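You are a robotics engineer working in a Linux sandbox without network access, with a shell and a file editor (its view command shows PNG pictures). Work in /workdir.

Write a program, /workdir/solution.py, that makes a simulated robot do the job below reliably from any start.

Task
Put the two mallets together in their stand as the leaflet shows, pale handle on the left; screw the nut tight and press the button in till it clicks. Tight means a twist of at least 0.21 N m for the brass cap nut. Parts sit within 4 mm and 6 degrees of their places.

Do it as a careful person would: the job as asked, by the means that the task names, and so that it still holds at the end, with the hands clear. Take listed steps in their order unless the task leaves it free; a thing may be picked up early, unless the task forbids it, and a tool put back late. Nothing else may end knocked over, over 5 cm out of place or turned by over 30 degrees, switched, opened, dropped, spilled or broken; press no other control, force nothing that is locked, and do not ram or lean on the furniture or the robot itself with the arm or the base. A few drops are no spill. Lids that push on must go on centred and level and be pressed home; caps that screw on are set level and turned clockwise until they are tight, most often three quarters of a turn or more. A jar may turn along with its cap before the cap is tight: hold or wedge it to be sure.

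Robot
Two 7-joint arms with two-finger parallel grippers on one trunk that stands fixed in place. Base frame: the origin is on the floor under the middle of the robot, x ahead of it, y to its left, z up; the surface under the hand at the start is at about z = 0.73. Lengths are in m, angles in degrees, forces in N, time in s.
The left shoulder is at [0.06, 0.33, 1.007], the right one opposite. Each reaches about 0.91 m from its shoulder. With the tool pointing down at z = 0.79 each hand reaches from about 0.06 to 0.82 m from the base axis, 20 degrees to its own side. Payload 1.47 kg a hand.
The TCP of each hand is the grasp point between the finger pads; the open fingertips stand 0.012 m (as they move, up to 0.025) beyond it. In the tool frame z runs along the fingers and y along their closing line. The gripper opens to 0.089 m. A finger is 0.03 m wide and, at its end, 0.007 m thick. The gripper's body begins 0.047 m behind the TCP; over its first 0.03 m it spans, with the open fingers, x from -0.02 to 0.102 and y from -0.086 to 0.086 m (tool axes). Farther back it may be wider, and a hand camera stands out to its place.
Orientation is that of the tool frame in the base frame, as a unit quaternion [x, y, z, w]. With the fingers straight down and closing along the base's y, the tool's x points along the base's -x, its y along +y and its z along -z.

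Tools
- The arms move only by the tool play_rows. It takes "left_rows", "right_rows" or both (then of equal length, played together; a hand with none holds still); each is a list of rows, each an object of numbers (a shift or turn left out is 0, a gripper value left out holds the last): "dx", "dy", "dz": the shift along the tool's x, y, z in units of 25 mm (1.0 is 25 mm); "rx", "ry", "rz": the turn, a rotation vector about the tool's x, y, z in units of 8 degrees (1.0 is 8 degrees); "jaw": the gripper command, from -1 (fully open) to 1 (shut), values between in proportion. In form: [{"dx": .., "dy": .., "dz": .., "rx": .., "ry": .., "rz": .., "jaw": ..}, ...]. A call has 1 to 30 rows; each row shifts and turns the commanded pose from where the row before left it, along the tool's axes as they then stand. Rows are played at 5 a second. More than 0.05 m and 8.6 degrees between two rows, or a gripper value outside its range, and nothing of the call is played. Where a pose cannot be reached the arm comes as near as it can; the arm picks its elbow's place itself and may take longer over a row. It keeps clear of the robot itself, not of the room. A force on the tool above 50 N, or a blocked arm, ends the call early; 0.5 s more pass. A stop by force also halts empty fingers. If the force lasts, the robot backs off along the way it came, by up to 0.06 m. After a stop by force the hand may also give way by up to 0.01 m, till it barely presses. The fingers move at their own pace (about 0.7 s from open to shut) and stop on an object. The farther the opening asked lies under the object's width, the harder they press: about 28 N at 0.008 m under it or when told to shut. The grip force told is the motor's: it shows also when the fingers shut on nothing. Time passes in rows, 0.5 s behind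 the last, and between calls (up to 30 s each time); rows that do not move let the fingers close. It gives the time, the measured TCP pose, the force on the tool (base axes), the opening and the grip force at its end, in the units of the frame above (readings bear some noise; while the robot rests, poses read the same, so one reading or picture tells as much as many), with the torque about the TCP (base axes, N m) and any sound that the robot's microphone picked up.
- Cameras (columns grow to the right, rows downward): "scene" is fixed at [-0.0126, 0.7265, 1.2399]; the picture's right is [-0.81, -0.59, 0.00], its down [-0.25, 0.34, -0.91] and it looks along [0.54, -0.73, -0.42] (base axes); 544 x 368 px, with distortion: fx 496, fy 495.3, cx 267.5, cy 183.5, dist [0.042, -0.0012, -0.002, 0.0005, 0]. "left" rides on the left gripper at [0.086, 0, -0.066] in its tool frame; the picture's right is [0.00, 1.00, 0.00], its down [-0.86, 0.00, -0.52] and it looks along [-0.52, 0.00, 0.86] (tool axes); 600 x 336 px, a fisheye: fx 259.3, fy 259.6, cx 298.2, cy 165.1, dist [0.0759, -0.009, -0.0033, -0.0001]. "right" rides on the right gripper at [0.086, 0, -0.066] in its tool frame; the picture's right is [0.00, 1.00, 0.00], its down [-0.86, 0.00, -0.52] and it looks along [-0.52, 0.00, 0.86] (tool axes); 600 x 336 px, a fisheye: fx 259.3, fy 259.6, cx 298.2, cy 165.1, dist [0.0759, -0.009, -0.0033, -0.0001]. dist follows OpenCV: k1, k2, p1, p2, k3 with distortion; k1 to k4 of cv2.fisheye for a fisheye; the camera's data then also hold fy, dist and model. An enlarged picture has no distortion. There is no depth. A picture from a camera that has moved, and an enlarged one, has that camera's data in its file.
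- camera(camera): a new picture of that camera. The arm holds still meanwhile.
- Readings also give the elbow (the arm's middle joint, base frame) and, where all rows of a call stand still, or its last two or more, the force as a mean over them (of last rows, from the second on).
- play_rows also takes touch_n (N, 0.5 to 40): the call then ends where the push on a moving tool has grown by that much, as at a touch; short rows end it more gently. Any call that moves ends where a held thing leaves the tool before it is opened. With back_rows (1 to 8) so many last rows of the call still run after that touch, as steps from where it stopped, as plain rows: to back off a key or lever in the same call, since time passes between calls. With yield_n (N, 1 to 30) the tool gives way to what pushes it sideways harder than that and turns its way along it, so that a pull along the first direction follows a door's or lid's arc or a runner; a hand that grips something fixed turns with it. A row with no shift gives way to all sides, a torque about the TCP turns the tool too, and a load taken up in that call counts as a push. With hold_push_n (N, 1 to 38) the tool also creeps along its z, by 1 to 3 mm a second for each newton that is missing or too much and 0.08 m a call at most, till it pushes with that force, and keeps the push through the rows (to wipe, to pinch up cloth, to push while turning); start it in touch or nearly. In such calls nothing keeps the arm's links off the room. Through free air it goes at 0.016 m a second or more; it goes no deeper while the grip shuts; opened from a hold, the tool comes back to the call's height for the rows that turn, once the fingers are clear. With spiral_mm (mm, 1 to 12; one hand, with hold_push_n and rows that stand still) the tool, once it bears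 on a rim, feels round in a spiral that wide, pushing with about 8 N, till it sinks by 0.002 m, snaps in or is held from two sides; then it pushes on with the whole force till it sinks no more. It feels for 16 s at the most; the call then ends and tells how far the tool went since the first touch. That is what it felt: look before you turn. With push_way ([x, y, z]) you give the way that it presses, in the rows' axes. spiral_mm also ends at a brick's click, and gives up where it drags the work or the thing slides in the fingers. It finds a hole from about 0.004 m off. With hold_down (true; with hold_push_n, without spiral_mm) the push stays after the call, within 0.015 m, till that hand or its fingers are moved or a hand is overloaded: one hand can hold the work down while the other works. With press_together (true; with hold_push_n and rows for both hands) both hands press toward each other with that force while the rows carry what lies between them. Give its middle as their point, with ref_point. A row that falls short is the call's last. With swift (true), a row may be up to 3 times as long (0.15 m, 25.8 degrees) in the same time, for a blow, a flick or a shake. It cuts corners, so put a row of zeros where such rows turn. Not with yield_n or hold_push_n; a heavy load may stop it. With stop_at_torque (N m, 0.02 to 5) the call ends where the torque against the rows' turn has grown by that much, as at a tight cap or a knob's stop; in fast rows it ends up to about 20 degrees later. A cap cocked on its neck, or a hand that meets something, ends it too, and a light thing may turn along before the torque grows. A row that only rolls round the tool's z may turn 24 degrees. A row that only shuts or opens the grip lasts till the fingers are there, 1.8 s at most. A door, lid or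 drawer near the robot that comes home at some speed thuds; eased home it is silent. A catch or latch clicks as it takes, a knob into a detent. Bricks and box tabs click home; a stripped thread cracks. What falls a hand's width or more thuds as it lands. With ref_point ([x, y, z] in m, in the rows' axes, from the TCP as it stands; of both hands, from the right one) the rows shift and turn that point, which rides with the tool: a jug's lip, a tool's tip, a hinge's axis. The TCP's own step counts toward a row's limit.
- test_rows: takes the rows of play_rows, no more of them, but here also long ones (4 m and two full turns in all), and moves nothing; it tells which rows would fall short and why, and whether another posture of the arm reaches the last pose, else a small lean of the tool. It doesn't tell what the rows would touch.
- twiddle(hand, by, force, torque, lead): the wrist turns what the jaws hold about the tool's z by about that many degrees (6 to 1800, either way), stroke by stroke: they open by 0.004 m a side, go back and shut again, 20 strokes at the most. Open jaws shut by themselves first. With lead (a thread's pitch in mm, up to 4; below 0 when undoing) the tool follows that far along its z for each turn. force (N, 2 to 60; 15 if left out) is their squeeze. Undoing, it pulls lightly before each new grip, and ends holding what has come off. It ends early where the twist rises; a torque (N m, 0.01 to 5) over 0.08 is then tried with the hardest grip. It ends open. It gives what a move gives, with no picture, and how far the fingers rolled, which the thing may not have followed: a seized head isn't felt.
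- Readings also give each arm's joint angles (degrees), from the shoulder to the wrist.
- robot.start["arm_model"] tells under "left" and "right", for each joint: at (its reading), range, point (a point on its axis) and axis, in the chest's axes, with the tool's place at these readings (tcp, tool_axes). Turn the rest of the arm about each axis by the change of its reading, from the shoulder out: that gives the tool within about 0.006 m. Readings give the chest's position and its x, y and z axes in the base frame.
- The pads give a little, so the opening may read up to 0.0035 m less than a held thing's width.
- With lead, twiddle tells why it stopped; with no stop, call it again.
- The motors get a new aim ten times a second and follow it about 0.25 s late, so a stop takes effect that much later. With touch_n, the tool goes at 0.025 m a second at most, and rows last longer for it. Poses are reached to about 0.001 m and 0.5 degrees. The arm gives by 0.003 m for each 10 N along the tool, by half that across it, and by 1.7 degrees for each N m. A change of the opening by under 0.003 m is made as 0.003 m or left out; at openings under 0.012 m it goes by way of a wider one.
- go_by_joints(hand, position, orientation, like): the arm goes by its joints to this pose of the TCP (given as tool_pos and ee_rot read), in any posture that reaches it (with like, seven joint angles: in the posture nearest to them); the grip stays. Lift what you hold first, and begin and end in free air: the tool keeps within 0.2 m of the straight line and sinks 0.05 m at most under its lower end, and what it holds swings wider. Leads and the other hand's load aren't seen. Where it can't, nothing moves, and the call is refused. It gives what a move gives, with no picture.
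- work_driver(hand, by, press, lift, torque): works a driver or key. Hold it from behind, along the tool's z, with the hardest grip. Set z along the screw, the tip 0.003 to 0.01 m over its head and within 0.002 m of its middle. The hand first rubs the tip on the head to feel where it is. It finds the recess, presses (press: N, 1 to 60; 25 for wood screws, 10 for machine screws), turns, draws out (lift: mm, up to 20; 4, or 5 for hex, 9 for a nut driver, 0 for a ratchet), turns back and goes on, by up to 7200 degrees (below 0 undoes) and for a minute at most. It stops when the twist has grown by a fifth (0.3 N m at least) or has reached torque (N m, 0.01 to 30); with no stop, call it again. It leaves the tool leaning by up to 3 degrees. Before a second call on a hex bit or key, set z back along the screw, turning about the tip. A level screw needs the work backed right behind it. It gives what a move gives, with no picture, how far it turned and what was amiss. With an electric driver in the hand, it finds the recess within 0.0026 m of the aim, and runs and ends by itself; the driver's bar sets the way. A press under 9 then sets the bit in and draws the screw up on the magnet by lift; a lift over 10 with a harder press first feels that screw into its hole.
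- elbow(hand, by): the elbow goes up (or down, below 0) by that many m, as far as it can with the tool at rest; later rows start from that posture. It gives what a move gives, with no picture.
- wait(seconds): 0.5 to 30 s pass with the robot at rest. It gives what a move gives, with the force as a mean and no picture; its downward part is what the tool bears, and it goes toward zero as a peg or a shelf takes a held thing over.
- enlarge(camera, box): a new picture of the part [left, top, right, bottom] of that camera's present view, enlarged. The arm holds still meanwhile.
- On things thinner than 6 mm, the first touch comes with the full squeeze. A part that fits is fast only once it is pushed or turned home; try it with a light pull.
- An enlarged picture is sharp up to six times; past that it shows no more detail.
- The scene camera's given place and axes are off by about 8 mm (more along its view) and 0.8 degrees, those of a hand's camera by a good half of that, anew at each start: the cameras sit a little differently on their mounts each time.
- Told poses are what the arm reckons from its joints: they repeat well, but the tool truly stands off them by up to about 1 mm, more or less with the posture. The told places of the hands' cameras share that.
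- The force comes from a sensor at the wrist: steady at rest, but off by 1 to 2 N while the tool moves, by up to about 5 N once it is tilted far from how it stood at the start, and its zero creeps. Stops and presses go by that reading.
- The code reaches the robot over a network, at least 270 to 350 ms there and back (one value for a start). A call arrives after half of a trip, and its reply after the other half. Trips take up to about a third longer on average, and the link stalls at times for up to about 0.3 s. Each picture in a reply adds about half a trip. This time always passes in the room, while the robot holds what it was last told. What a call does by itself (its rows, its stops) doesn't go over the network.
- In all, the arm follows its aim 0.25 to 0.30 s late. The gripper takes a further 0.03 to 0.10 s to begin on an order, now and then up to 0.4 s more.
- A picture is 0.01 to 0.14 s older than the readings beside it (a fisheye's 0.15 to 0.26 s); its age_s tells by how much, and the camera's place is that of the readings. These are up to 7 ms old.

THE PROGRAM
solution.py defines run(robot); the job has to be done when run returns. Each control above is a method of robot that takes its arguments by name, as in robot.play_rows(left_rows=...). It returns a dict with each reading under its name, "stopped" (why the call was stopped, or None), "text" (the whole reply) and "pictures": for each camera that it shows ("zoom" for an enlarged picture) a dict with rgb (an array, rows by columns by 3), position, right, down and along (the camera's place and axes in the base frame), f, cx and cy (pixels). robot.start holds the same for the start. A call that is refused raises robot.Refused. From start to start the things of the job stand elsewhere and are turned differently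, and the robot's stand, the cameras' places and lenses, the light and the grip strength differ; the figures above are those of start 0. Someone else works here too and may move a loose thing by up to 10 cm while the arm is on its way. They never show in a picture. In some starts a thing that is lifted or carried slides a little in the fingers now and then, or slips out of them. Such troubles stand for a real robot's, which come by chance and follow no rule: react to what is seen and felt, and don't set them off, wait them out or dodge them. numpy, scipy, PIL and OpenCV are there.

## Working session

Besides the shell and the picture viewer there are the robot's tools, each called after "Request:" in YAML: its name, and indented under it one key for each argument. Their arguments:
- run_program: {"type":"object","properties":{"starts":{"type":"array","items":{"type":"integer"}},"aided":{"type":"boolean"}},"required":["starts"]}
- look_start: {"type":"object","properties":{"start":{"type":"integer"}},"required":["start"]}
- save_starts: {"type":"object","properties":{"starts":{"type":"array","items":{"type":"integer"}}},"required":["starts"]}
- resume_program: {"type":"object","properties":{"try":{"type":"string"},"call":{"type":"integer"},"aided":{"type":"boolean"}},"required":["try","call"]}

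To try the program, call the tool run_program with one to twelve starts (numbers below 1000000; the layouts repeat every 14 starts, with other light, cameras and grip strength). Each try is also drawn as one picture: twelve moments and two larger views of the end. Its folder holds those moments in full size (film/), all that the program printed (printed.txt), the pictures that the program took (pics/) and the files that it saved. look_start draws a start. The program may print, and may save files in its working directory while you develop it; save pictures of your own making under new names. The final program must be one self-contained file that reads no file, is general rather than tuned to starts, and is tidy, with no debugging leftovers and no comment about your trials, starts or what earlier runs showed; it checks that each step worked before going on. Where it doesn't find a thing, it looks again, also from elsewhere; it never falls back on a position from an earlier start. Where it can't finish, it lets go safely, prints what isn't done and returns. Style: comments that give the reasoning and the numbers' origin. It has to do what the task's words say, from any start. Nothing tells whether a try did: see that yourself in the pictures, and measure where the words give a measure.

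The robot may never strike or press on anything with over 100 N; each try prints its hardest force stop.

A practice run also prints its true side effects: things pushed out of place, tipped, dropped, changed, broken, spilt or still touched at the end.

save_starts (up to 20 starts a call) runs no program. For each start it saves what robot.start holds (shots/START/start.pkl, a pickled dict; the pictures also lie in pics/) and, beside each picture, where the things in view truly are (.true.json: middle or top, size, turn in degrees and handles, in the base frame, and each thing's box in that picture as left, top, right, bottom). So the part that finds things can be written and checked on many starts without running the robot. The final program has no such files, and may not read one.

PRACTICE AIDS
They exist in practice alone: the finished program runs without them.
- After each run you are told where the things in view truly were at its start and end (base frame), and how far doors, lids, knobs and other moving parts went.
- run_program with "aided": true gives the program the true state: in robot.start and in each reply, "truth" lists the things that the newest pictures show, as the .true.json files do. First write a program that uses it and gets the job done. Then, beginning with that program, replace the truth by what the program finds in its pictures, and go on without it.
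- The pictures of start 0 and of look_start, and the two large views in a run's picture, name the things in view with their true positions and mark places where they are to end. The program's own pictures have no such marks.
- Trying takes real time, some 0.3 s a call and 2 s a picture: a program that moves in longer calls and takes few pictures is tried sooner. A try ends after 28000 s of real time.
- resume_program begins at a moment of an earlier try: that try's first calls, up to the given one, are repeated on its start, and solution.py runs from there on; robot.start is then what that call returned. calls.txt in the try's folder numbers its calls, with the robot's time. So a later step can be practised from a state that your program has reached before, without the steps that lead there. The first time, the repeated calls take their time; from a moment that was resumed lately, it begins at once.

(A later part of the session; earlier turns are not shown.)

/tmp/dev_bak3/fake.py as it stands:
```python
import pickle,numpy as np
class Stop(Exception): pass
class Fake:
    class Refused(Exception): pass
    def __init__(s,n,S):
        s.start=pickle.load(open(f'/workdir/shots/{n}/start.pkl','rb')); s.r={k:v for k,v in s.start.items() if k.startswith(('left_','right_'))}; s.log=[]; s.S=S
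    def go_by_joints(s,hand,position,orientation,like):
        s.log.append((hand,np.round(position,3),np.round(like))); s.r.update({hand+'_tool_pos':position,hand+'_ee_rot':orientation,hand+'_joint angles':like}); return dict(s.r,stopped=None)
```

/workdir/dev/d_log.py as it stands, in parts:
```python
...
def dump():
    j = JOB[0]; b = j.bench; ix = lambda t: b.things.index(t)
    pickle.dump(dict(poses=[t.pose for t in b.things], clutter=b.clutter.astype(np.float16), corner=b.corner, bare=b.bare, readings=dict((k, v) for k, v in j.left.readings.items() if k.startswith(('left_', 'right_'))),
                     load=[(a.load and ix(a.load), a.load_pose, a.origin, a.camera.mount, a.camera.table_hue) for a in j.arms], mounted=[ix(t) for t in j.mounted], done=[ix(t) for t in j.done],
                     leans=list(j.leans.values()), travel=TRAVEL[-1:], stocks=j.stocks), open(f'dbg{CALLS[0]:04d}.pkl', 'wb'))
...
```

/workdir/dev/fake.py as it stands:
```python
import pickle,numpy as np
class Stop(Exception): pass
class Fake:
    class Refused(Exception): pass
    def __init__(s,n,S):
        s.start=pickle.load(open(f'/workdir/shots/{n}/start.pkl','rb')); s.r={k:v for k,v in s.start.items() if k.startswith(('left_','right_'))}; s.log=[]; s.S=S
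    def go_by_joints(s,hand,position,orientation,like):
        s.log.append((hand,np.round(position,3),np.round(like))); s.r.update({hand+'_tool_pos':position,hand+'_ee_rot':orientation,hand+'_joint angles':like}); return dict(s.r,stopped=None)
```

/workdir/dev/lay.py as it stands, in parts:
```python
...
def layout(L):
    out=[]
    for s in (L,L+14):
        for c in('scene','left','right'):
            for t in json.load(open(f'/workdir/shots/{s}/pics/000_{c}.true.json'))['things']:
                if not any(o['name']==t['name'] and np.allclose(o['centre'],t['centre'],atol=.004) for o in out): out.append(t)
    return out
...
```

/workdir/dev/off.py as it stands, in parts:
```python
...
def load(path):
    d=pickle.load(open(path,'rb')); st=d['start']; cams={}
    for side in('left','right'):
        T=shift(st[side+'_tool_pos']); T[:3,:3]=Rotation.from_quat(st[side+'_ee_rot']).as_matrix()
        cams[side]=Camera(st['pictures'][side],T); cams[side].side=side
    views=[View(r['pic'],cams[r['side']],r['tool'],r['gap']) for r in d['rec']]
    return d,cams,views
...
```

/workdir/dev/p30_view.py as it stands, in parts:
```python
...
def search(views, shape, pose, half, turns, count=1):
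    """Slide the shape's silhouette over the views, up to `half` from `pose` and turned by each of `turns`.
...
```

View /workdir/m.png

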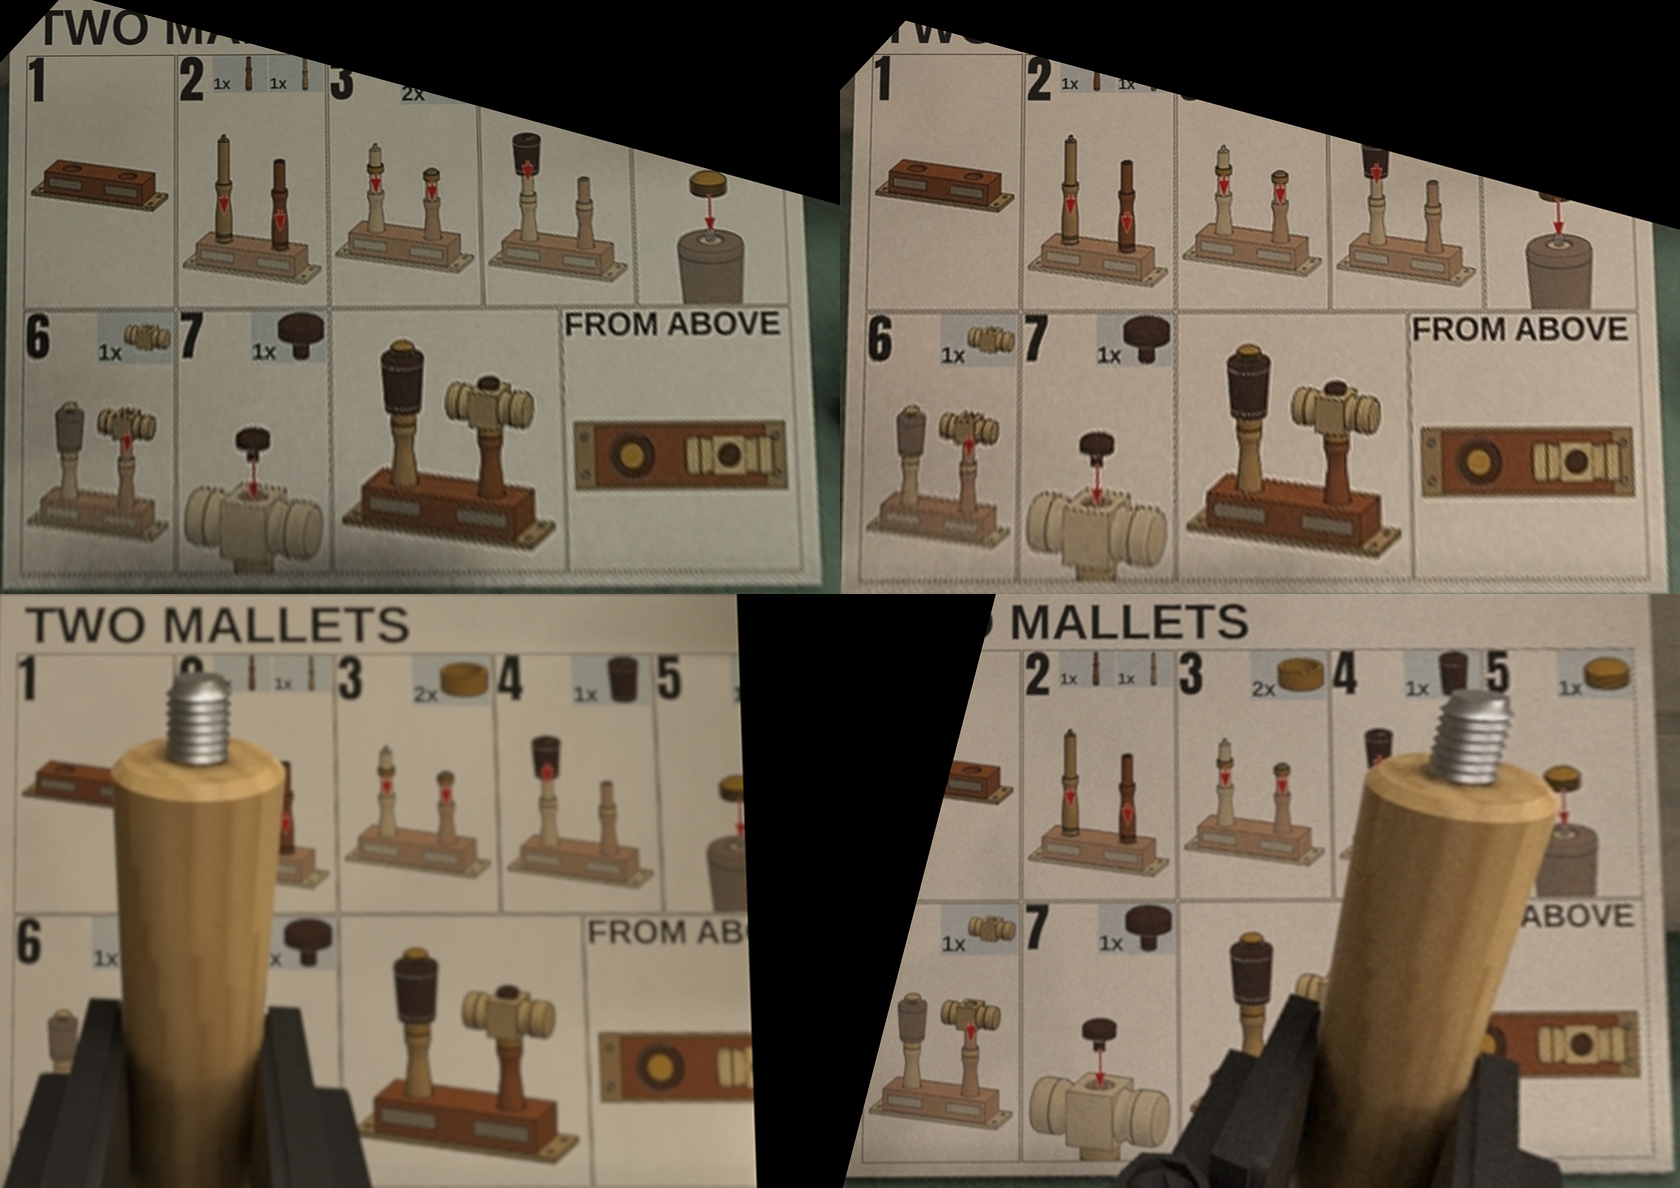

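```bash
cd /workdir/runs; cat > /tmp/m.py <<'EOF'
import glob,re,sys,collections
M=collections.defaultdict(list)
for f in sorted(sum((glob.glob(p+'*/log.txt') for p in sys.argv[1:]),[])):
    run=f.split('/')[0]; part=None; lows=collections.Counter(); lines=open(f).read().split('\n')
    for l in lines:
        m=re.search(r'> bring \w+ (.*)',l)
        if m: part=m.group(1)
        m=re.search(r'> put_down',l)
        if m: part='putdown'
        m=re.search(r'< lower (\S+)',l)
        if m: lows[part]+=1; M['short '+part].append((float(m.group(1))*1000,run))
        m=re.search(r'(LOAD|EXAMINE) (.*) mark (\S+)',l)
        if m: M[m.group(1)+' '+m.group(2).replace('first ','').replace('second ','')].append((float(m.group(3)),run))
        m=re.search(r'STACK (.*) (True|False) mark (\S+)',l)
        if m: M['STACK '+m.group(1)+m.group(2)].append((float(m.group(3)),run))
        if "'touch_n': 12" in l and 'stopped' in l and 'held thing' not in l or 'REFUSED' in l or 'DEVIATES' in l or 'blocked' in l: print(run,l[:200])
    print(run,[(k,v) for k,v in lows.items() if v>1 or k=='putdown'],end='; ')
print()
for k,v in sorted(M.items()):
    v.sort(); print(k,len(v),[(round(a,2),r[-3:]) for a,r in v[:3]],'med',round(v[len(v)//2][0],2),[(round(a,2),r[-3:]) for a,r in v[-3:]] if 'short' in k else '')
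EOF
python3 /tmp/m.py 041 042
```

```text
041_start148 []; 041_start149 [('putdown', 2)]; 041_start150 [97 260s cpu113]    go_by_joints right {} [ 0.3609 -0.3146  1.3822] (array([-74., -56.,   6., 123., -95., -71., 116.]), 'DEVIATES', array([  5., -71.,  -2., 146., -18.,  16.,  16.])) F [-0.3, 0.8, 0.6
041_start150 []; 041_start151 []; 041_start152 []; 041_start153 []; 041_start154 [('putdown', 1)]; 041_start155 [172 425s cpu132]    go_by_joints right {} [ 0.5614 -0.0303  1.2122] (array([  0., -11.,  25., 133., -16., -24.,  28.]), 'DEVIATES', array([ 33., -10.,  -1., 134.,   3., -24.,   6.])) F [0.5, 0.2, -0.
041_start155 []; 041_start156 [311 926s cpu203]    play_rows right {'right_rows': 10, 'hold_push_n': 38} [ 0.6895 -0.0325  0.9558]  F [0.0, -0.6, 0.5] M [0.08, 0.0, 0.01] gap 0.0 22.6 stopped in row 10 (right hand): the arm was bl
041_start156 [('putdown', 1)]; 041_start157 [('putdown', 1)]; 042_start158 [('putdown', 1)]; 042_start159 [('putdown', 2)]; 042_start160 [221 502s cpu105]    go_by_joints right {} [ 0.5067 -0.0517  1.1968] (array([ -7., -19.,  22., 142., -43., -36.,  -6.]), 'DEVIATES', array([ 22., -18.,  -1., 144., -31., -32., -23.])) F [0.1, -0.1, 0.
042_start160 [('putdown', 2)]; 042_start161 [121 278s cpu74]   REFUSED go_by_joints it found no way there; nothing moved {'position': [0.556, 0.117, 0.967], 'like': [18.997, -2.364, 0.135, 131.983, 65.097, 26.491, -81.381], 'orientation': [0.85
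042_start161 [('putdown', 1)]; 042_start162 []; 042_start163 [51 126s cpu39]   REFUSED go_by_joints it found no way there; nothing moved {'position': [0.684, 0.112, 0.993], 'like': [0.745, 36.263, 0.207, 80.25, 66.639, 78.508, -132.277], 'orientation': [-0.493,
042_start163 [('putdown', 1)]; 042_start164 [97 240s cpu72]    go_by_joints right {} [ 0.3621 -0.3148  1.3813] (array([-73., -56.,   6., 122., -96., -70., 116.]), 'DEVIATES', array([  5., -71.,  -2., 146., -18.,  17.,  16.])) F [-0.1, 0.1, 0.6]
042_start164 []; 042_start165 [99 242s cpu75]   REFUSED go_by_joints it found no way there; nothing moved {'position': [0.583, 0.159, 1.079], 'like': [42.834, 24.715, -0.116, 87.153, -63.525, 100.915, 155.484], 'orientation': [0.4
042_start165 [('putdown', 1)]; 042_start166 [108 249s cpu63]    go_by_joints left {} [0.591  0.034  0.8456] (array([ 30.,  27.,  -3., 106.,  19.,  37., -47.]), 'DEVIATES', array([ 24.,  31.,  -0.,  91.,   2.,  57., -10.])) F [-0.7, 1.0, 0.2] M 
042_start166 [('putdown', 1)]; 042_start167 [100 236s cpu66]   REFUSED go_by_joints it found no way there; nothing moved {'position': [0.489, -0.066, 1.036], 'like': [36.722, -0.798, 1.006, 121.517, 57.42, 30.666, -41.94], 'orientation': [0.87,
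042_start167 []; 042_start168 [('putdown', 1)]; 042_start169 []; 
EXAMINE brown handle 23 [(1.5, '159'), (1.5, '160'), (1.51, '167')] med 1.54 
EXAMINE button 23 [(1.1, '161'), (1.25, '160'), (1.42, '149')] med 1.52 
EXAMINE cap nut 30 [(1.38, '152'), (1.46, '167'), (1.47, '153')] med 1.54 
EXAMINE cross head 27 [(0.0, '151'), (0.05, '149'), (1.31, '158')] med 1.38 
EXAMINE dark head 22 [(0.99, '148'), (1.26, '169'), (1.27, '159')] med 1.33 
EXAMINE ferrule 50 [(1.21, '166'), (1.25, '152'), (1.32, '148')] med 1.47 
EXAMINE pale handle 22 [(1.5, '162'), (1.52, '161'), (1.53, '148')] med 1.57 
LOAD brown handle 22 [(1.09, '160'), (1.15, '157'), (1.16, '158')] med 1.23 
LOAD button 44 [(0.93, '163'), (0.96, '165'), (0.97, '164')] med 1.2 
LOAD cap nut 51 [(1.09, '163'), (1.16, '157'), (1.19, '160')] med 1.37 
LOAD cross head 23 [(1.08, '164'), (1.09, '154'), (1.1, '150')] med 1.21 
LOAD dark head 22 [(0.9, '158'), (1.05, '148'), (1.05, '159')] med 1.11 
LOAD ferrule 46 [(1.31, '158'), (1.32, '148'), (1.32, '153')] med 1.46 
LOAD pale handle 23 [(1.13, '151'), (1.16, '160'), (1.16, '163')] med 1.36 
STACK brown handleFalse 10 [(0.0, '151'), (0.0, '151'), (0.0, '157')] med 0.01 
STACK brown handleTrue 203 [(0.03, '152'), (0.52, '166'), (1.02, '166')] med 1.34 
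STACK pale handleFalse 3 [(0.06, '162'), (0.07, '151'), (0.08, '166')] med 0.07 
STACK pale handleTrue 186 [(0.98, '157'), (1.06, '155'), (1.07, '153')] med 1.32 
short brown handle 22 [(-1.3, '156'), (-1.0, '158'), (-0.9, '159')] med -0.1 [(35.0, '155'), (35.4, '152'), (36.6, '160')]
short button 21 [(0.0, '157'), (0.6, '164'), (0.9, '155')] med 2.6 [(3.6, '148'), (3.7, '159'), (4.1, '158')]
short cap nut 21 [(-0.3, '150'), (-0.3, '154'), (-0.3, '164')] med 0.3 [(0.6, '156'), (0.8, '157'), (1.1, '166')]
short cross head 21 [(-1.3, '162'), (-1.0, '160'), (-0.8, '168')] med -0.2 [(0.3, '169'), (0.7, '167'), (18.2, '163')]
short dark head 21 [(-0.7, '155'), (-0.5, '154'), (-0.4, '157')] med 0.4 [(0.8, '153'), (0.8, '164'), (0.8, '168')]
short first ferrule 22 [(-0.7, '149'), (-0.2, '166'), (0.2, '152')] med 0.5 [(0.8, '163'), (1.0, '164'), (1.4, '155')]
short pale handle 22 [(-1.2, '152'), (-0.8, '153'), (-0.8, '155')] med -0.3 [(0.5, '160'), (34.8, '169'), (36.0, '149')]
short putdown 15 [(-8.1, '154'), (-6.6, '149'), (-6.4, '158')] med -5.8 [(-3.9, '163'), (-3.6, '166'), (-2.4, '160')]
short second ferrule 21 [(-0.9, '161'), (-0.7, '164'), (-0.5, '165')] med 0.3 [(0.9, '148'), (1.0, '157'), (1.2, '169')]
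```

```bash
cd /workdir/dev; for f in lay.py fake.py off.py t2[0-9].py t3[0-9].py t4[0-5].py; do echo "== $f $(wc -l < $f): $(head -1 $f | cut -c1-170)"; done; ls -lt --time-style=+%d_%H:%M *.py | sed -n 1,45p | awk '{print $6,$7}' | tr '\n' ' '
```

```text
== lay.py 22: import json,numpy as np,cv2
== fake.py 8: import pickle,numpy as np
== off.py 79: # offline harness: rebuild the survey of a recorded run
== t20.py 17: from off import *
== t21.py 16: from off import *
== t22.py 6: from off import *
== t23.py 21: from off import *
== t24.py 11: from off import *
== t25.py 13: from off import *
== t26.py 12: from off import *
== t27.py 25: from off import *
== t28.py 10: from off import *
== t29.py 7: from off import *
== t30.py 36: # colour samples of known things in recorded views
== t31.py 12: import pickle,glob,numpy as np,cv2
== t32.py 46: import pickle,glob,numpy as np
== t33.py 13: from t32 import *
== t34.py 16: # leaflet marks in the first views
== t35.py 8: from off import *
== t36.py 16: from off import *
== t37.py 12: from off import *
== t38.py 10: # re-run find_parts offline on the views of one take_stock: run call_from call_to dbg part
== t40.py 17: # why is a part not takeable: run dbg part
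== t41.py 14: # offline: does draw_out find a way: run dbg part
== t42.py 2: from off import *
== t43.py 19: # first load pictures after each take: prior, tight and free fit against the truth
== t44.py 16: from off import *
== t45.py 15: from off import *
29_02:06 t47.py 29_01:36 p70_job.py 29_00:54 d_res.py 29_00:26 p20_models.py 29_00:26 p50_bench.py 29_00:26 p40_arm.py 28_23:58 p60_plan.py 28_23:07 p05_head.py 28_23:04 t46.py 28_23:03 t45.py 28_23:03 t44.py 28_23:03 t43.py 28_21:34 t42.py 28_20:46 d_log.py 28_20:46 mkres.py 28_20:36 t41.py 28_20:35 t40.py 28_19:55 d_skew.py 28_19:30 t38.py 28_19:28 t37.py 28_19:17 t36.py 28_18:43 d_drop.py 28_18:37 t12.py 28_18:36 t34.py 28_18:36 t35.py 28_18:32 p30_view.py 28_18:32 t33.py 28_18:31 t32.py 28_18:24 t31.py 28_18:17 t30.py 28_18:01 t29.py 28_17:25 t28.py 28_17:24 t27.py 28_16:34 t21.py 28_16:34 t14.py 28_16:26 t26.py 28_16:26 off.py 28_16:24 t23.py 28_16:23 t24.py 28_16:22 t25.py 28_16:21 x_go.py 28_15:46 t22.py 28_15:12 sub.py 28_14:42 p10_geom.py 28_14:30 t20.py 
```

```bash
cd /workdir/dev; cat off.py lay.py fake.py; cat t20.py; ls shots ../shots 2>/dev/null | head -40
```

```text
# offline harness: rebuild the survey of a recorded run
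import sys,glob,pickle,time; sys.path.insert(0,'/workdir'); sys.path.insert(0,'/workdir/dev')
import numpy as np
ns={}
exec(''.join(open(f).read() for f in sorted(glob.glob('/workdir/dev/p[0-9][0-9]_*.py'))),ns)
globals().update({k:v for k,v in ns.items() if not k.startswith('__')})
from lay import layout
from montage import montage
np.set_printoptions(precision=4, suppress=True, linewidth=170)
def load(path):
    d=pickle.load(open(path,'rb')); st=d['start']; cams={}
    for side in('left','right'):
        T=shift(st[side+'_tool_pos']); T[:3,:3]=Rotation.from_quat(st[side+'_ee_rot']).as_matrix()
        cams[side]=Camera(st['pictures'][side],T); cams[side].side=side
    views=[View(r['pic'],cams[r['side']],r['tool'],r['gap']) for r in d['rec']]
    return d,cams,views
def survey(L):
    d,cams,views=load(glob.glob(f'/workdir/runs/01[45]_start{L}/rec.pkl')[0]); b=Bench()
    learn_table_hue(views[0]); learn_table_hue(views[5])
    b.find(b.stand,views[:2],turns=np.arange(-30,31,6))
    Ts=[b.calibrate(cams['left'],views[2:5]+views[1:2]),b.calibrate(cams['right'],views[7:10]+views[6:7])]
    for v in views: v.take_mount()
    b.stand.pose=blend(*Ts,.5)
    return d,cams,views,b
def cached(L):
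    import os
    f=f'/workdir/dev/cache/{L}.pkl'
    if not os.path.exists(f):
        d,cams,views,b=survey(L); pickle.dump(({k:(c.mount,c.table_hue) for k,c in cams.items()},b.stand.pose),open(f,'wb')); return d,cams,views,b
    d,cams,views=load(glob.glob(f'/workdir/runs/01[45]_start{L}/rec.pkl')[0]); b=Bench(); m,b.stand.pose=pickle.load(open(f,'rb'))
    for k,c in cams.items(): c.mount,c.table_hue=m[k]
    for v in views: v.take_mount()
    return d,cams,views,b
NAMES={'pale studded handle':'pale','brown bored handle':'brown','dark tapered head':'head','pale cross head':'cross','brass cap nut':'nut','dark wooden button':'button','fittings block':'block'}
def draw(view,things,col=(0,255,0)):
    im=np.ascontiguousarray(view.smooth[...,::-1].astype(np.uint8))
    for t in things:
        if t.pose is None: continue
        p,_=t.shape.edges(apply(inv(t.pose),view.eye),2.5/view.scale(t.middle)); P=apply(t.pose,p); P=P[view.sees(P,[])]
        for u in np.round(view.project(P)).astype(int):
            if 0<=u[0]<im.shape[1] and 0<=u[1]<im.shape[0]: im[u[1],u[0]]=col
    return im
def replay(run):
    """views of a logged run, with the mounts and hues that were in force"""
    d=pickle.load(open(f"/workdir/runs/{run}/rec.pkl",'rb')); st=d['start']; views=[]
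    for r in d['rec']:
        side=r['side']; T=shift(st[side+'_tool_pos']); T[:3,:3]=Rotation.from_quat(st[side+'_ee_rot']).as_matrix()
        c=Camera(st['pictures'][side],T); c.side=side; c.mount=r['mount']; c.table_hue=r['hue'] if r['hue'] is not None else next(q['hue'] for q in d['rec'] if q['side']==side and q['hue'] is not None)
        v=View(r['pic'],c,r['tool'],r['gap']); v.rec=r; v.call=r['call']; views.append(v)
    return views
def bench_at(view):
    b=Bench()
    for t in b.things:
        if t.name!='cradle': t.pose=view.rec['poses'][t.name]
    return b
def stuffmap(v):
    cols=dict(table=(60,110,60),card=(200,200,200),black=(30,30,30),dark=(120,0,120),brown=(0,60,200),pale=(150,255,255),brass=(255,160,0))
    return np.clip(sum(v.made_of(k)[...,None]*np.array(c) for k,c in cols.items()),0,255).astype(np.uint8)
def job_at(run, call, mounted=None):
    V=[v for v in replay(run) if v.call<=call]; v=V[-1]; st=pickle.load(open(f"/workdir/runs/{run}/rec.pkl",'rb'))['start']
    class R: start=st
    job=Job(R); b=job.bench
    for t in b.things:
        if t.name!='cradle': t.pose=v.rec['poses'][t.name]
    job.mounted={s.part for s in job.steps if s.part.pose is not None and norm((s.part.pose-job.straight(s.handle,s.home))[:3,3])<0.015}
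    job.done=set(job.mounted)
    return job,b,V

def job_dbg(run, call):
    d=pickle.load(open(f'/workdir/runs/{run}/dbg{call:04d}.pkl','rb')); st=pickle.load(open(f'/workdir/runs/{run}/rec.pkl','rb'))['start']
    class R: start=st
    job=Job(R); b=job.bench; T=b.things
    for t,p in zip(T,d['poses']): t.pose=p
    b.clutter,b.corner,b.bare=d['clutter'].astype(float),d['corner'],d['bare']; job.left.readings.update(d['readings'])
    for a,(l,lp,o,m,h) in zip(job.arms,d['load']): a.load,a.load_pose,a.origin,a.camera.mount,a.camera.table_hue=l and T[l],lp,o,m,h
    job.mounted={T[i] for i in d['mounted']}; job.done={T[i] for i in d['done']}; job.leans=dict(zip(job.leans,d['leans'])); job.stocks=d['stocks']
    return job,b,d
def setq(a,q):
    T=a.chain.forward(q[None])[0][0]; a.readings[a.side+'_joint angles']=np.degrees(q); a.readings[a.side+'_tool_pos']=T[:3,3]; a.readings[a.side+'_ee_rot']=Rotation.from_matrix(T[:3,:3]).as_quat()
import json,numpy as np,cv2
def layout(L):
    out=[]
    for s in (L,L+14):
        for c in('scene','left','right'):
            for t in json.load(open(f'/workdir/shots/{s}/pics/000_{c}.true.json'))['things']:
                if not any(o['name']==t['name'] and np.allclose(o['centre'],t['centre'],atol=.004) for o in out): out.append(t)
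    return out
if __name__=='__main__':
    import sys; sys.path.insert(0,'/workdir'); from montage import montage
    ims=[]; names=set()
    for L in range(14):
        im=np.full((200,440,3),255,np.uint8); px=lambda p:(int((0.55-p[1])*330),int((0.95-p[0])*330))
        for t in layout(L):
            names.add((t['name'],tuple(t['size'])))
            a=np.radians(t['yaw']); s=t['size'][:2] if t['tilt']<45 else [t['size'][0],t['size'][2]]
            R=np.array([[np.cos(a),-np.sin(a)],[np.sin(a),np.cos(a)]])
            P=[px(np.array(t['centre'][:2])+R@(np.array(k)*s/2)) for k in((1,1),(1,-1),(-1,-1),(-1,1))]
            n=t['name']; col=(0,160,255) if 'brass' in n else (0,0,0) if 'dark' in n and 'segm' not in n else (255,0,0) if 'cross' in n else (0,0,255) if 'handle' in n and 'cradle' not in n else (150,150,150)
            cv2.polylines(im,[np.array(P)],True,col,1)
        cv2.putText(im,str(L),(5,15),0,.5,(0,0,0)); cv2.rectangle(im,(0,0),(439,199),(0,0,0)); ims.append(im)
    montage(ims,'/workdir/m.png',3); print(sorted(names))
import pickle,numpy as np
class Stop(Exception): pass
class Fake:
    class Refused(Exception): pass
    def __init__(s,n,S):
        s.start=pickle.load(open(f'/workdir/shots/{n}/start.pkl','rb')); s.r={k:v for k,v in s.start.items() if k.startswith(('left_','right_'))}; s.log=[]; s.S=S
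    def go_by_joints(s,hand,position,orientation,like):
        s.log.append((hand,np.round(position,3),np.round(like))); s.r.update({hand+'_tool_pos':position,hand+'_ee_rot':orientation,hand+'_joint angles':like}); return dict(s.r,stopped=None)
from off import *
V=replay('017'); b=bench_at(V[-1])
v=V[-1]; h=v.hue()-v.camera.table_hue
for (x,y) in ((278,260),(281,300),(284,300),(275,420),(300,385)): print((x,y),h[y-3:y+3,x-1:x+1].mean((0,1)))
truth={'pale':np.array([0.548,0.295,0.758]),'brown':np.array([0.562,0.366,0.758])}
for name in truth:
  p=getattr(b,name)
  for views in ([V[-1]],V[-6:-1]):
    for floor in (0,CRADLE_RISE):
      P=p.pose.copy(); P[2,3]=TABLE+floor+16*MM
      s,pose=search(views,p.shape,P,15*MM,np.arange(-9,10,3))[0]
      def move(v): return about(apply(pose,p.shape.middle),nudge(v))
      out=[]
      for reach in (2.5,4,6,8):
        t=time.time(); vv,sup=fit(views,[Placed(p.shape,pose)],move,(reach,reach,.1,.05,.05,2),reach*MM,[])
        out.append((reach,round(sup[0],2),np.round((apply(move(vv)@pose,p.shape.middle)-truth[name])[:2]*1000,1)))
      print(name,len(views),floor,round(s,2),np.round((apply(pose,p.shape.middle)-truth[name])[:2]*1000,1),*out)
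../shots:
0
1
10
100
101
102
103
104
105
106
107
108
109
11
110
111
112
113
114
115
116
117
118
119
12
120
121
122
123
124
125
126
127
128
129
13
130
131
132
```

```bash
cd /workdir/dev; cat > t48.py <<'EOF'
from lay import layout
import numpy as np,collections
R=collections.defaultdict(list)
for L in range(14):
    T=layout(L); st=[t for t in T if 'stand' in t['name']]
    s=np.array(st[0]['centre']) if st else None
    if s is None: print(L,[t['name'] for t in T]); continue
    R['STAND'].append((*s[:2],st[0]['yaw']))
    for t in T: R[t['name']].append((*(np.array(t['centre'])-s)[:2],t['yaw']))
np.set_printoptions(precision=3,suppress=True,linewidth=200)
for k,v in R.items():
    v=np.array(v); print(k,len(v),v.min(0),v.max(0))
print(np.array(R['STAND'])[:,:2].T)
for k in('dark tapered head','pale cross head','dark wooden button'): print(np.array(R[k])[:,:2].T)
EOF
python3 t48.py | cut -c1-200; python3 - <<'EOF'
import pickle,numpy as np,glob
for f in glob.glob('/workdir/runs/04[12]_*/dbg*.pkl')[:12]:
    d=pickle.load(open(f,'rb')); b=d['bare']; s=d['poses'][0][:3,3]
    i=np.argwhere(b); print(f[-25:], s.round(3), (0.64-0.27+i[:,0].min()*.008-s[0]).round(3),(0.64-0.27+i[:,0].max()*.008-s[0]).round(3),(-.58+i[:,1].min()*.008-s[1]).round(3),(-.58+i[:,1].max()*.008-s[1]).round(3))
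EOF
```

```text
0 ['pale studded handle', 'brass ferrule', 'dark tapered head', 'brown bored handle', 'brass ferrule', 'pale cross head', 'brass cap nut', 'dark wooden button', 'fittings block', 'handle cradle', 'mal
1 ['pale studded handle', 'brass ferrule', 'dark tapered head', 'brown bored handle', 'brass ferrule', 'pale cross head', 'brass cap nut', 'dark wooden button', 'fittings block', 'handle cradle', 'pal
2 ['pale studded handle', 'brass ferrule', 'dark tapered head', 'brown bored handle', 'brass ferrule', 'pale cross head', 'brass cap nut', 'dark wooden button', 'fittings block', 'handle cradle', 'pal
3 ['pale studded handle', 'brass ferrule', 'dark tapered head', 'brown bored handle', 'brass ferrule', 'pale cross head', 'brass cap nut', 'dark wooden button', 'fittings block', 'pale segment', 'pale
4 ['pale studded handle', 'brass ferrule', 'dark tapered head', 'brown bored handle', 'brass ferrule', 'pale cross head', 'brass cap nut', 'dark wooden button', 'fittings block', 'pale segment', 'pale
5 ['pale studded handle', 'brass ferrule', 'dark tapered head', 'brown bored handle', 'brass ferrule', 'pale cross head', 'brass cap nut', 'dark wooden button', 'fittings block', 'handle cradle', 'pal
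6 ['pale studded handle', 'brass ferrule', 'dark tapered head', 'brown bored handle', 'brass ferrule', 'pale cross head', 'brass cap nut', 'dark wooden button', 'fittings block', 'handle cradle', 'pal
7 ['pale studded handle', 'brass ferrule', 'dark tapered head', 'brown bored handle', 'brass ferrule', 'pale cross head', 'brass cap nut', 'dark wooden button', 'handle cradle', 'fittings block', 'pal
8 ['pale studded handle', 'brass ferrule', 'dark tapered head', 'brown bored handle', 'brass ferrule', 'pale cross head', 'brass cap nut', 'dark wooden button', 'handle cradle', 'fittings block', 'pal
9 ['pale studded handle', 'brass ferrule', 'dark tapered head', 'brown bored handle', 'brass ferrule', 'pale cross head', 'brass cap nut', 'dark wooden button', 'fittings block', 'handle cradle', 'pal
10 ['pale studded handle', 'brass ferrule', 'dark tapered head', 'brown bored handle', 'brass ferrule', 'pale cross head', 'brass cap nut', 'dark wooden button', 'handle cradle', 'fittings block', 'ma
11 ['pale studded handle', 'brass ferrule', 'dark tapered head', 'brown bored handle', 'brass ferrule', 'pale cross head', 'brass cap nut', 'dark wooden button', 'fittings block', 'pale segment', 'pal
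12 ['pale studded handle', 'brass ferrule', 'dark tapered head', 'brown bored handle', 'brass ferrule', 'pale cross head', 'brass cap nut', 'dark wooden button', 'fittings block', 'handle cradle', 'pa
13 ['pale studded handle', 'brass ferrule', 'dark tapered head', 'brown bored handle', 'brass ferrule', 'pale cross head', 'brass cap nut', 'dark wooden button', 'handle cradle', 'fittings block', 'ma
/041_start155/dbg0214.pkl [0.626 0.069 0.73 ] -0.232 0.272 -0.649 0.423
/041_start149/dbg0081.pkl [0.625 0.019 0.73 ] -0.231 0.273 -0.599 0.425
/041_start149/dbg0267.pkl [0.625 0.019 0.73 ] -0.239 0.273 -0.599 0.433
/041_start149/dbg0304.pkl [0.625 0.019 0.73 ] -0.231 0.273 -0.599 0.425
/042_start164/dbg0139.pkl [0.574 0.119 0.73 ] -0.204 0.324 -0.699 0.421
/042_start162/dbg0101.pkl [0.676 0.169 0.73 ] -0.234 0.222 -0.749 0.403
/042_start166/dbg0108.pkl [0.725 0.17  0.73 ] -0.235 0.173 -0.75 0.402
/041_start157/dbg0129.pkl [0.625 0.069 0.73 ] -0.231 0.273 -0.649 0.423
/041_start157/dbg0167.pkl [0.625 0.069 0.73 ] -0.239 0.273 -0.649 0.423
/041_start156/dbg0283.pkl [0.674 0.02  0.73 ] -0.232 0.224 -0.6 0.424
/041_start151/dbg0312.pkl [0.675 0.17  0.73 ] -0.233 0.223 -0.75 0.402
/041_start151/dbg0194.pkl [0.675 0.17  0.73 ] -0.233 0.223 -0.75 0.402Traceback (most recent call last):
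  File "/workdir/dev/t48.py", line 13, in <module>
    print(np.array(R['STAND'])[:,:2].T)
          ~~~~~~~~~~~~~~~~~~~~^^^^^^
IndexError: too many indices for array: array is 1-dimensional, but 2 were indexed
```

```bash
cd /workdir/dev; cat > t48.py <<'EOF'
import numpy as np,collections,glob,re,pickle
R=collections.defaultdict(list); LAY={}
for f in sorted(glob.glob('/workdir/runs/04[12]_*/log.txt')):
    L=int(re.search(r'start(\d+)',f).group(1))%14
    if L in LAY: continue
    txt=open(f).read(); txt=txt[txt.index('> take_stock'):]; rows=re.findall(r'\]     ([a-z ]+) \(array\(\[(.*?)\]\), (-?\d+), (\d+)',txt)[:13]
    LAY[L]=[(n,np.array(eval(p)),int(y),int(t)) for n,p,y,t in rows]
    s=LAY[L][0][1]
    for n,p,y,t in LAY[L]: R[n].append((*(p-s*[1,1,0] if n!='stand' else p),y))
np.set_printoptions(precision=3,suppress=True,linewidth=200)
for k,v in R.items():
    v=np.array(v); print(k,len(v),v.min(0),v.max(0))
for k in('stand','dark head','cross head','button','leaflet','fittings block'): print(k); print(np.array(R[k])[:,:2].T)
print(*LAY[0],sep='\n'); pickle.dump(LAY,open('cache/lay.pkl','wb'))
EOF
python3 t48.py | cut -c1-200; grep -n "def grid" -A8 p10_geom.py
```

```text
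stand 14 [0.574 0.019 0.755 0.   ] [0.725 0.17  0.755 0.   ]
leaflet 14 [ 0.125 -0.089  0.857 -6.   ] [0.234 0.115 0.857 6.   ]
fittings block 14 [-0.171 -0.326  0.74  66.   ] [ -0.023  -0.158   0.74  108.   ]
cradle 28 [  -0.146    0.149    0.741 -179.   ] [  0.021   0.34    0.742 179.   ]
pale handle 14 [  -0.106    0.15     0.757 -179.   ] [  0.019   0.26    0.758 179.   ]
brown handle 14 [ -0.126   0.22    0.757 -27.   ] [  0.038   0.331   0.758 179.   ]
first ferrule 14 [-0.166 -0.306  0.757  0.   ] [-0.005 -0.087  0.757  0.   ]
second ferrule 14 [-0.169 -0.29   0.757  0.   ] [-0.019 -0.129  0.757  0.   ]
dark head 14 [-0.185 -0.358  0.767  0.   ] [0.099 0.039 0.767 0.   ]
cap nut 14 [-0.172 -0.351  0.758  0.   ] [-0.027 -0.182  0.759  0.   ]
cross head 14 [-0.188 -0.421  0.753  7.   ] [  0.137  -0.112   0.753 160.   ]
button 14 [-0.196 -0.458  0.743  0.   ] [ 0.125 -0.083  0.75   0.   ]
stand
[[0.675 0.625 0.576 0.675 0.725 0.574 0.625 0.625 0.674 0.625 0.624 0.675 0.675 0.625]
 [0.17  0.019 0.12  0.17  0.169 0.119 0.07  0.069 0.02  0.069 0.12  0.02  0.019 0.07 ]]
dark head
[[ 0.099 -0.123 -0.053  0.004 -0.185 -0.117 -0.116 -0.18  -0.063 -0.185  0.088  0.063 -0.119 -0.019]
 [-0.071  0.014 -0.337 -0.344 -0.068  0.039 -0.081 -0.062 -0.015 -0.358 -0.293  0.017 -0.088 -0.207]]
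cross head
[[-0.098  0.137  0.1    0.132  0.113  0.067  0.066  0.071  0.07   0.016 -0.166 -0.137 -0.188  0.119]
 [-0.421 -0.375 -0.414 -0.326 -0.322 -0.292 -0.416 -0.119 -0.308 -0.258 -0.142 -0.112 -0.339 -0.326]]
button
[[-0.196 -0.063 -0.013 -0.025  0.085 -0.083 -0.174  0.125 -0.14  -0.13  -0.081 -0.177 -0.016 -0.052]
 [-0.258 -0.188 -0.178 -0.251 -0.187 -0.155 -0.284 -0.239 -0.458 -0.455 -0.108 -0.433 -0.121 -0.083]]
leaflet
[[ 0.234  0.198  0.125  0.224  0.226  0.23   0.15   0.215  0.211  0.208  0.193  0.208  0.234  0.207]
 [ 0.045  0.093 -0.082 -0.016  0.025 -0.002 -0.089  0.096  0.003 -0.069  0.092 -0.05   0.115 -0.009]]
fittings block
[[-0.109 -0.171 -0.134 -0.128 -0.147 -0.072 -0.098 -0.102 -0.066 -0.095 -0.034 -0.023 -0.077 -0.145]
 [-0.246 -0.294 -0.158 -0.295 -0.303 -0.326 -0.305 -0.269 -0.263 -0.274 -0.307 -0.312 -0.3   -0.197]]
('stand', array([0.625, 0.07 , 0.755]), 0, 0)
('leaflet', array([ 0.775, -0.019,  0.857]), -6, 0)
('fittings block', array([ 0.527, -0.235,  0.74 ]), 96, 0)
('cradle', array([0.512, 0.312, 0.742]), -26, 90)
('cradle', array([0.543, 0.374, 0.742]), -27, 90)
('pale handle', array([0.547, 0.295, 0.757]), -26, 90)
('brown handle', array([0.561, 0.365, 0.757]), -27, 90)
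('first ferrule', array([ 0.52 , -0.164,  0.757]), 0, 0)
('second ferrule', array([ 0.525, -0.213,  0.757]), 0, 0)
('dark head', array([ 0.509, -0.011,  0.767]), 0, 0)
('cap nut', array([ 0.53 , -0.26 ,  0.758]), 0, 0)
('cross head', array([ 0.691, -0.347,  0.753]), 7, 0)
('button', array([ 0.452, -0.214,  0.743]), 0, 0)
```

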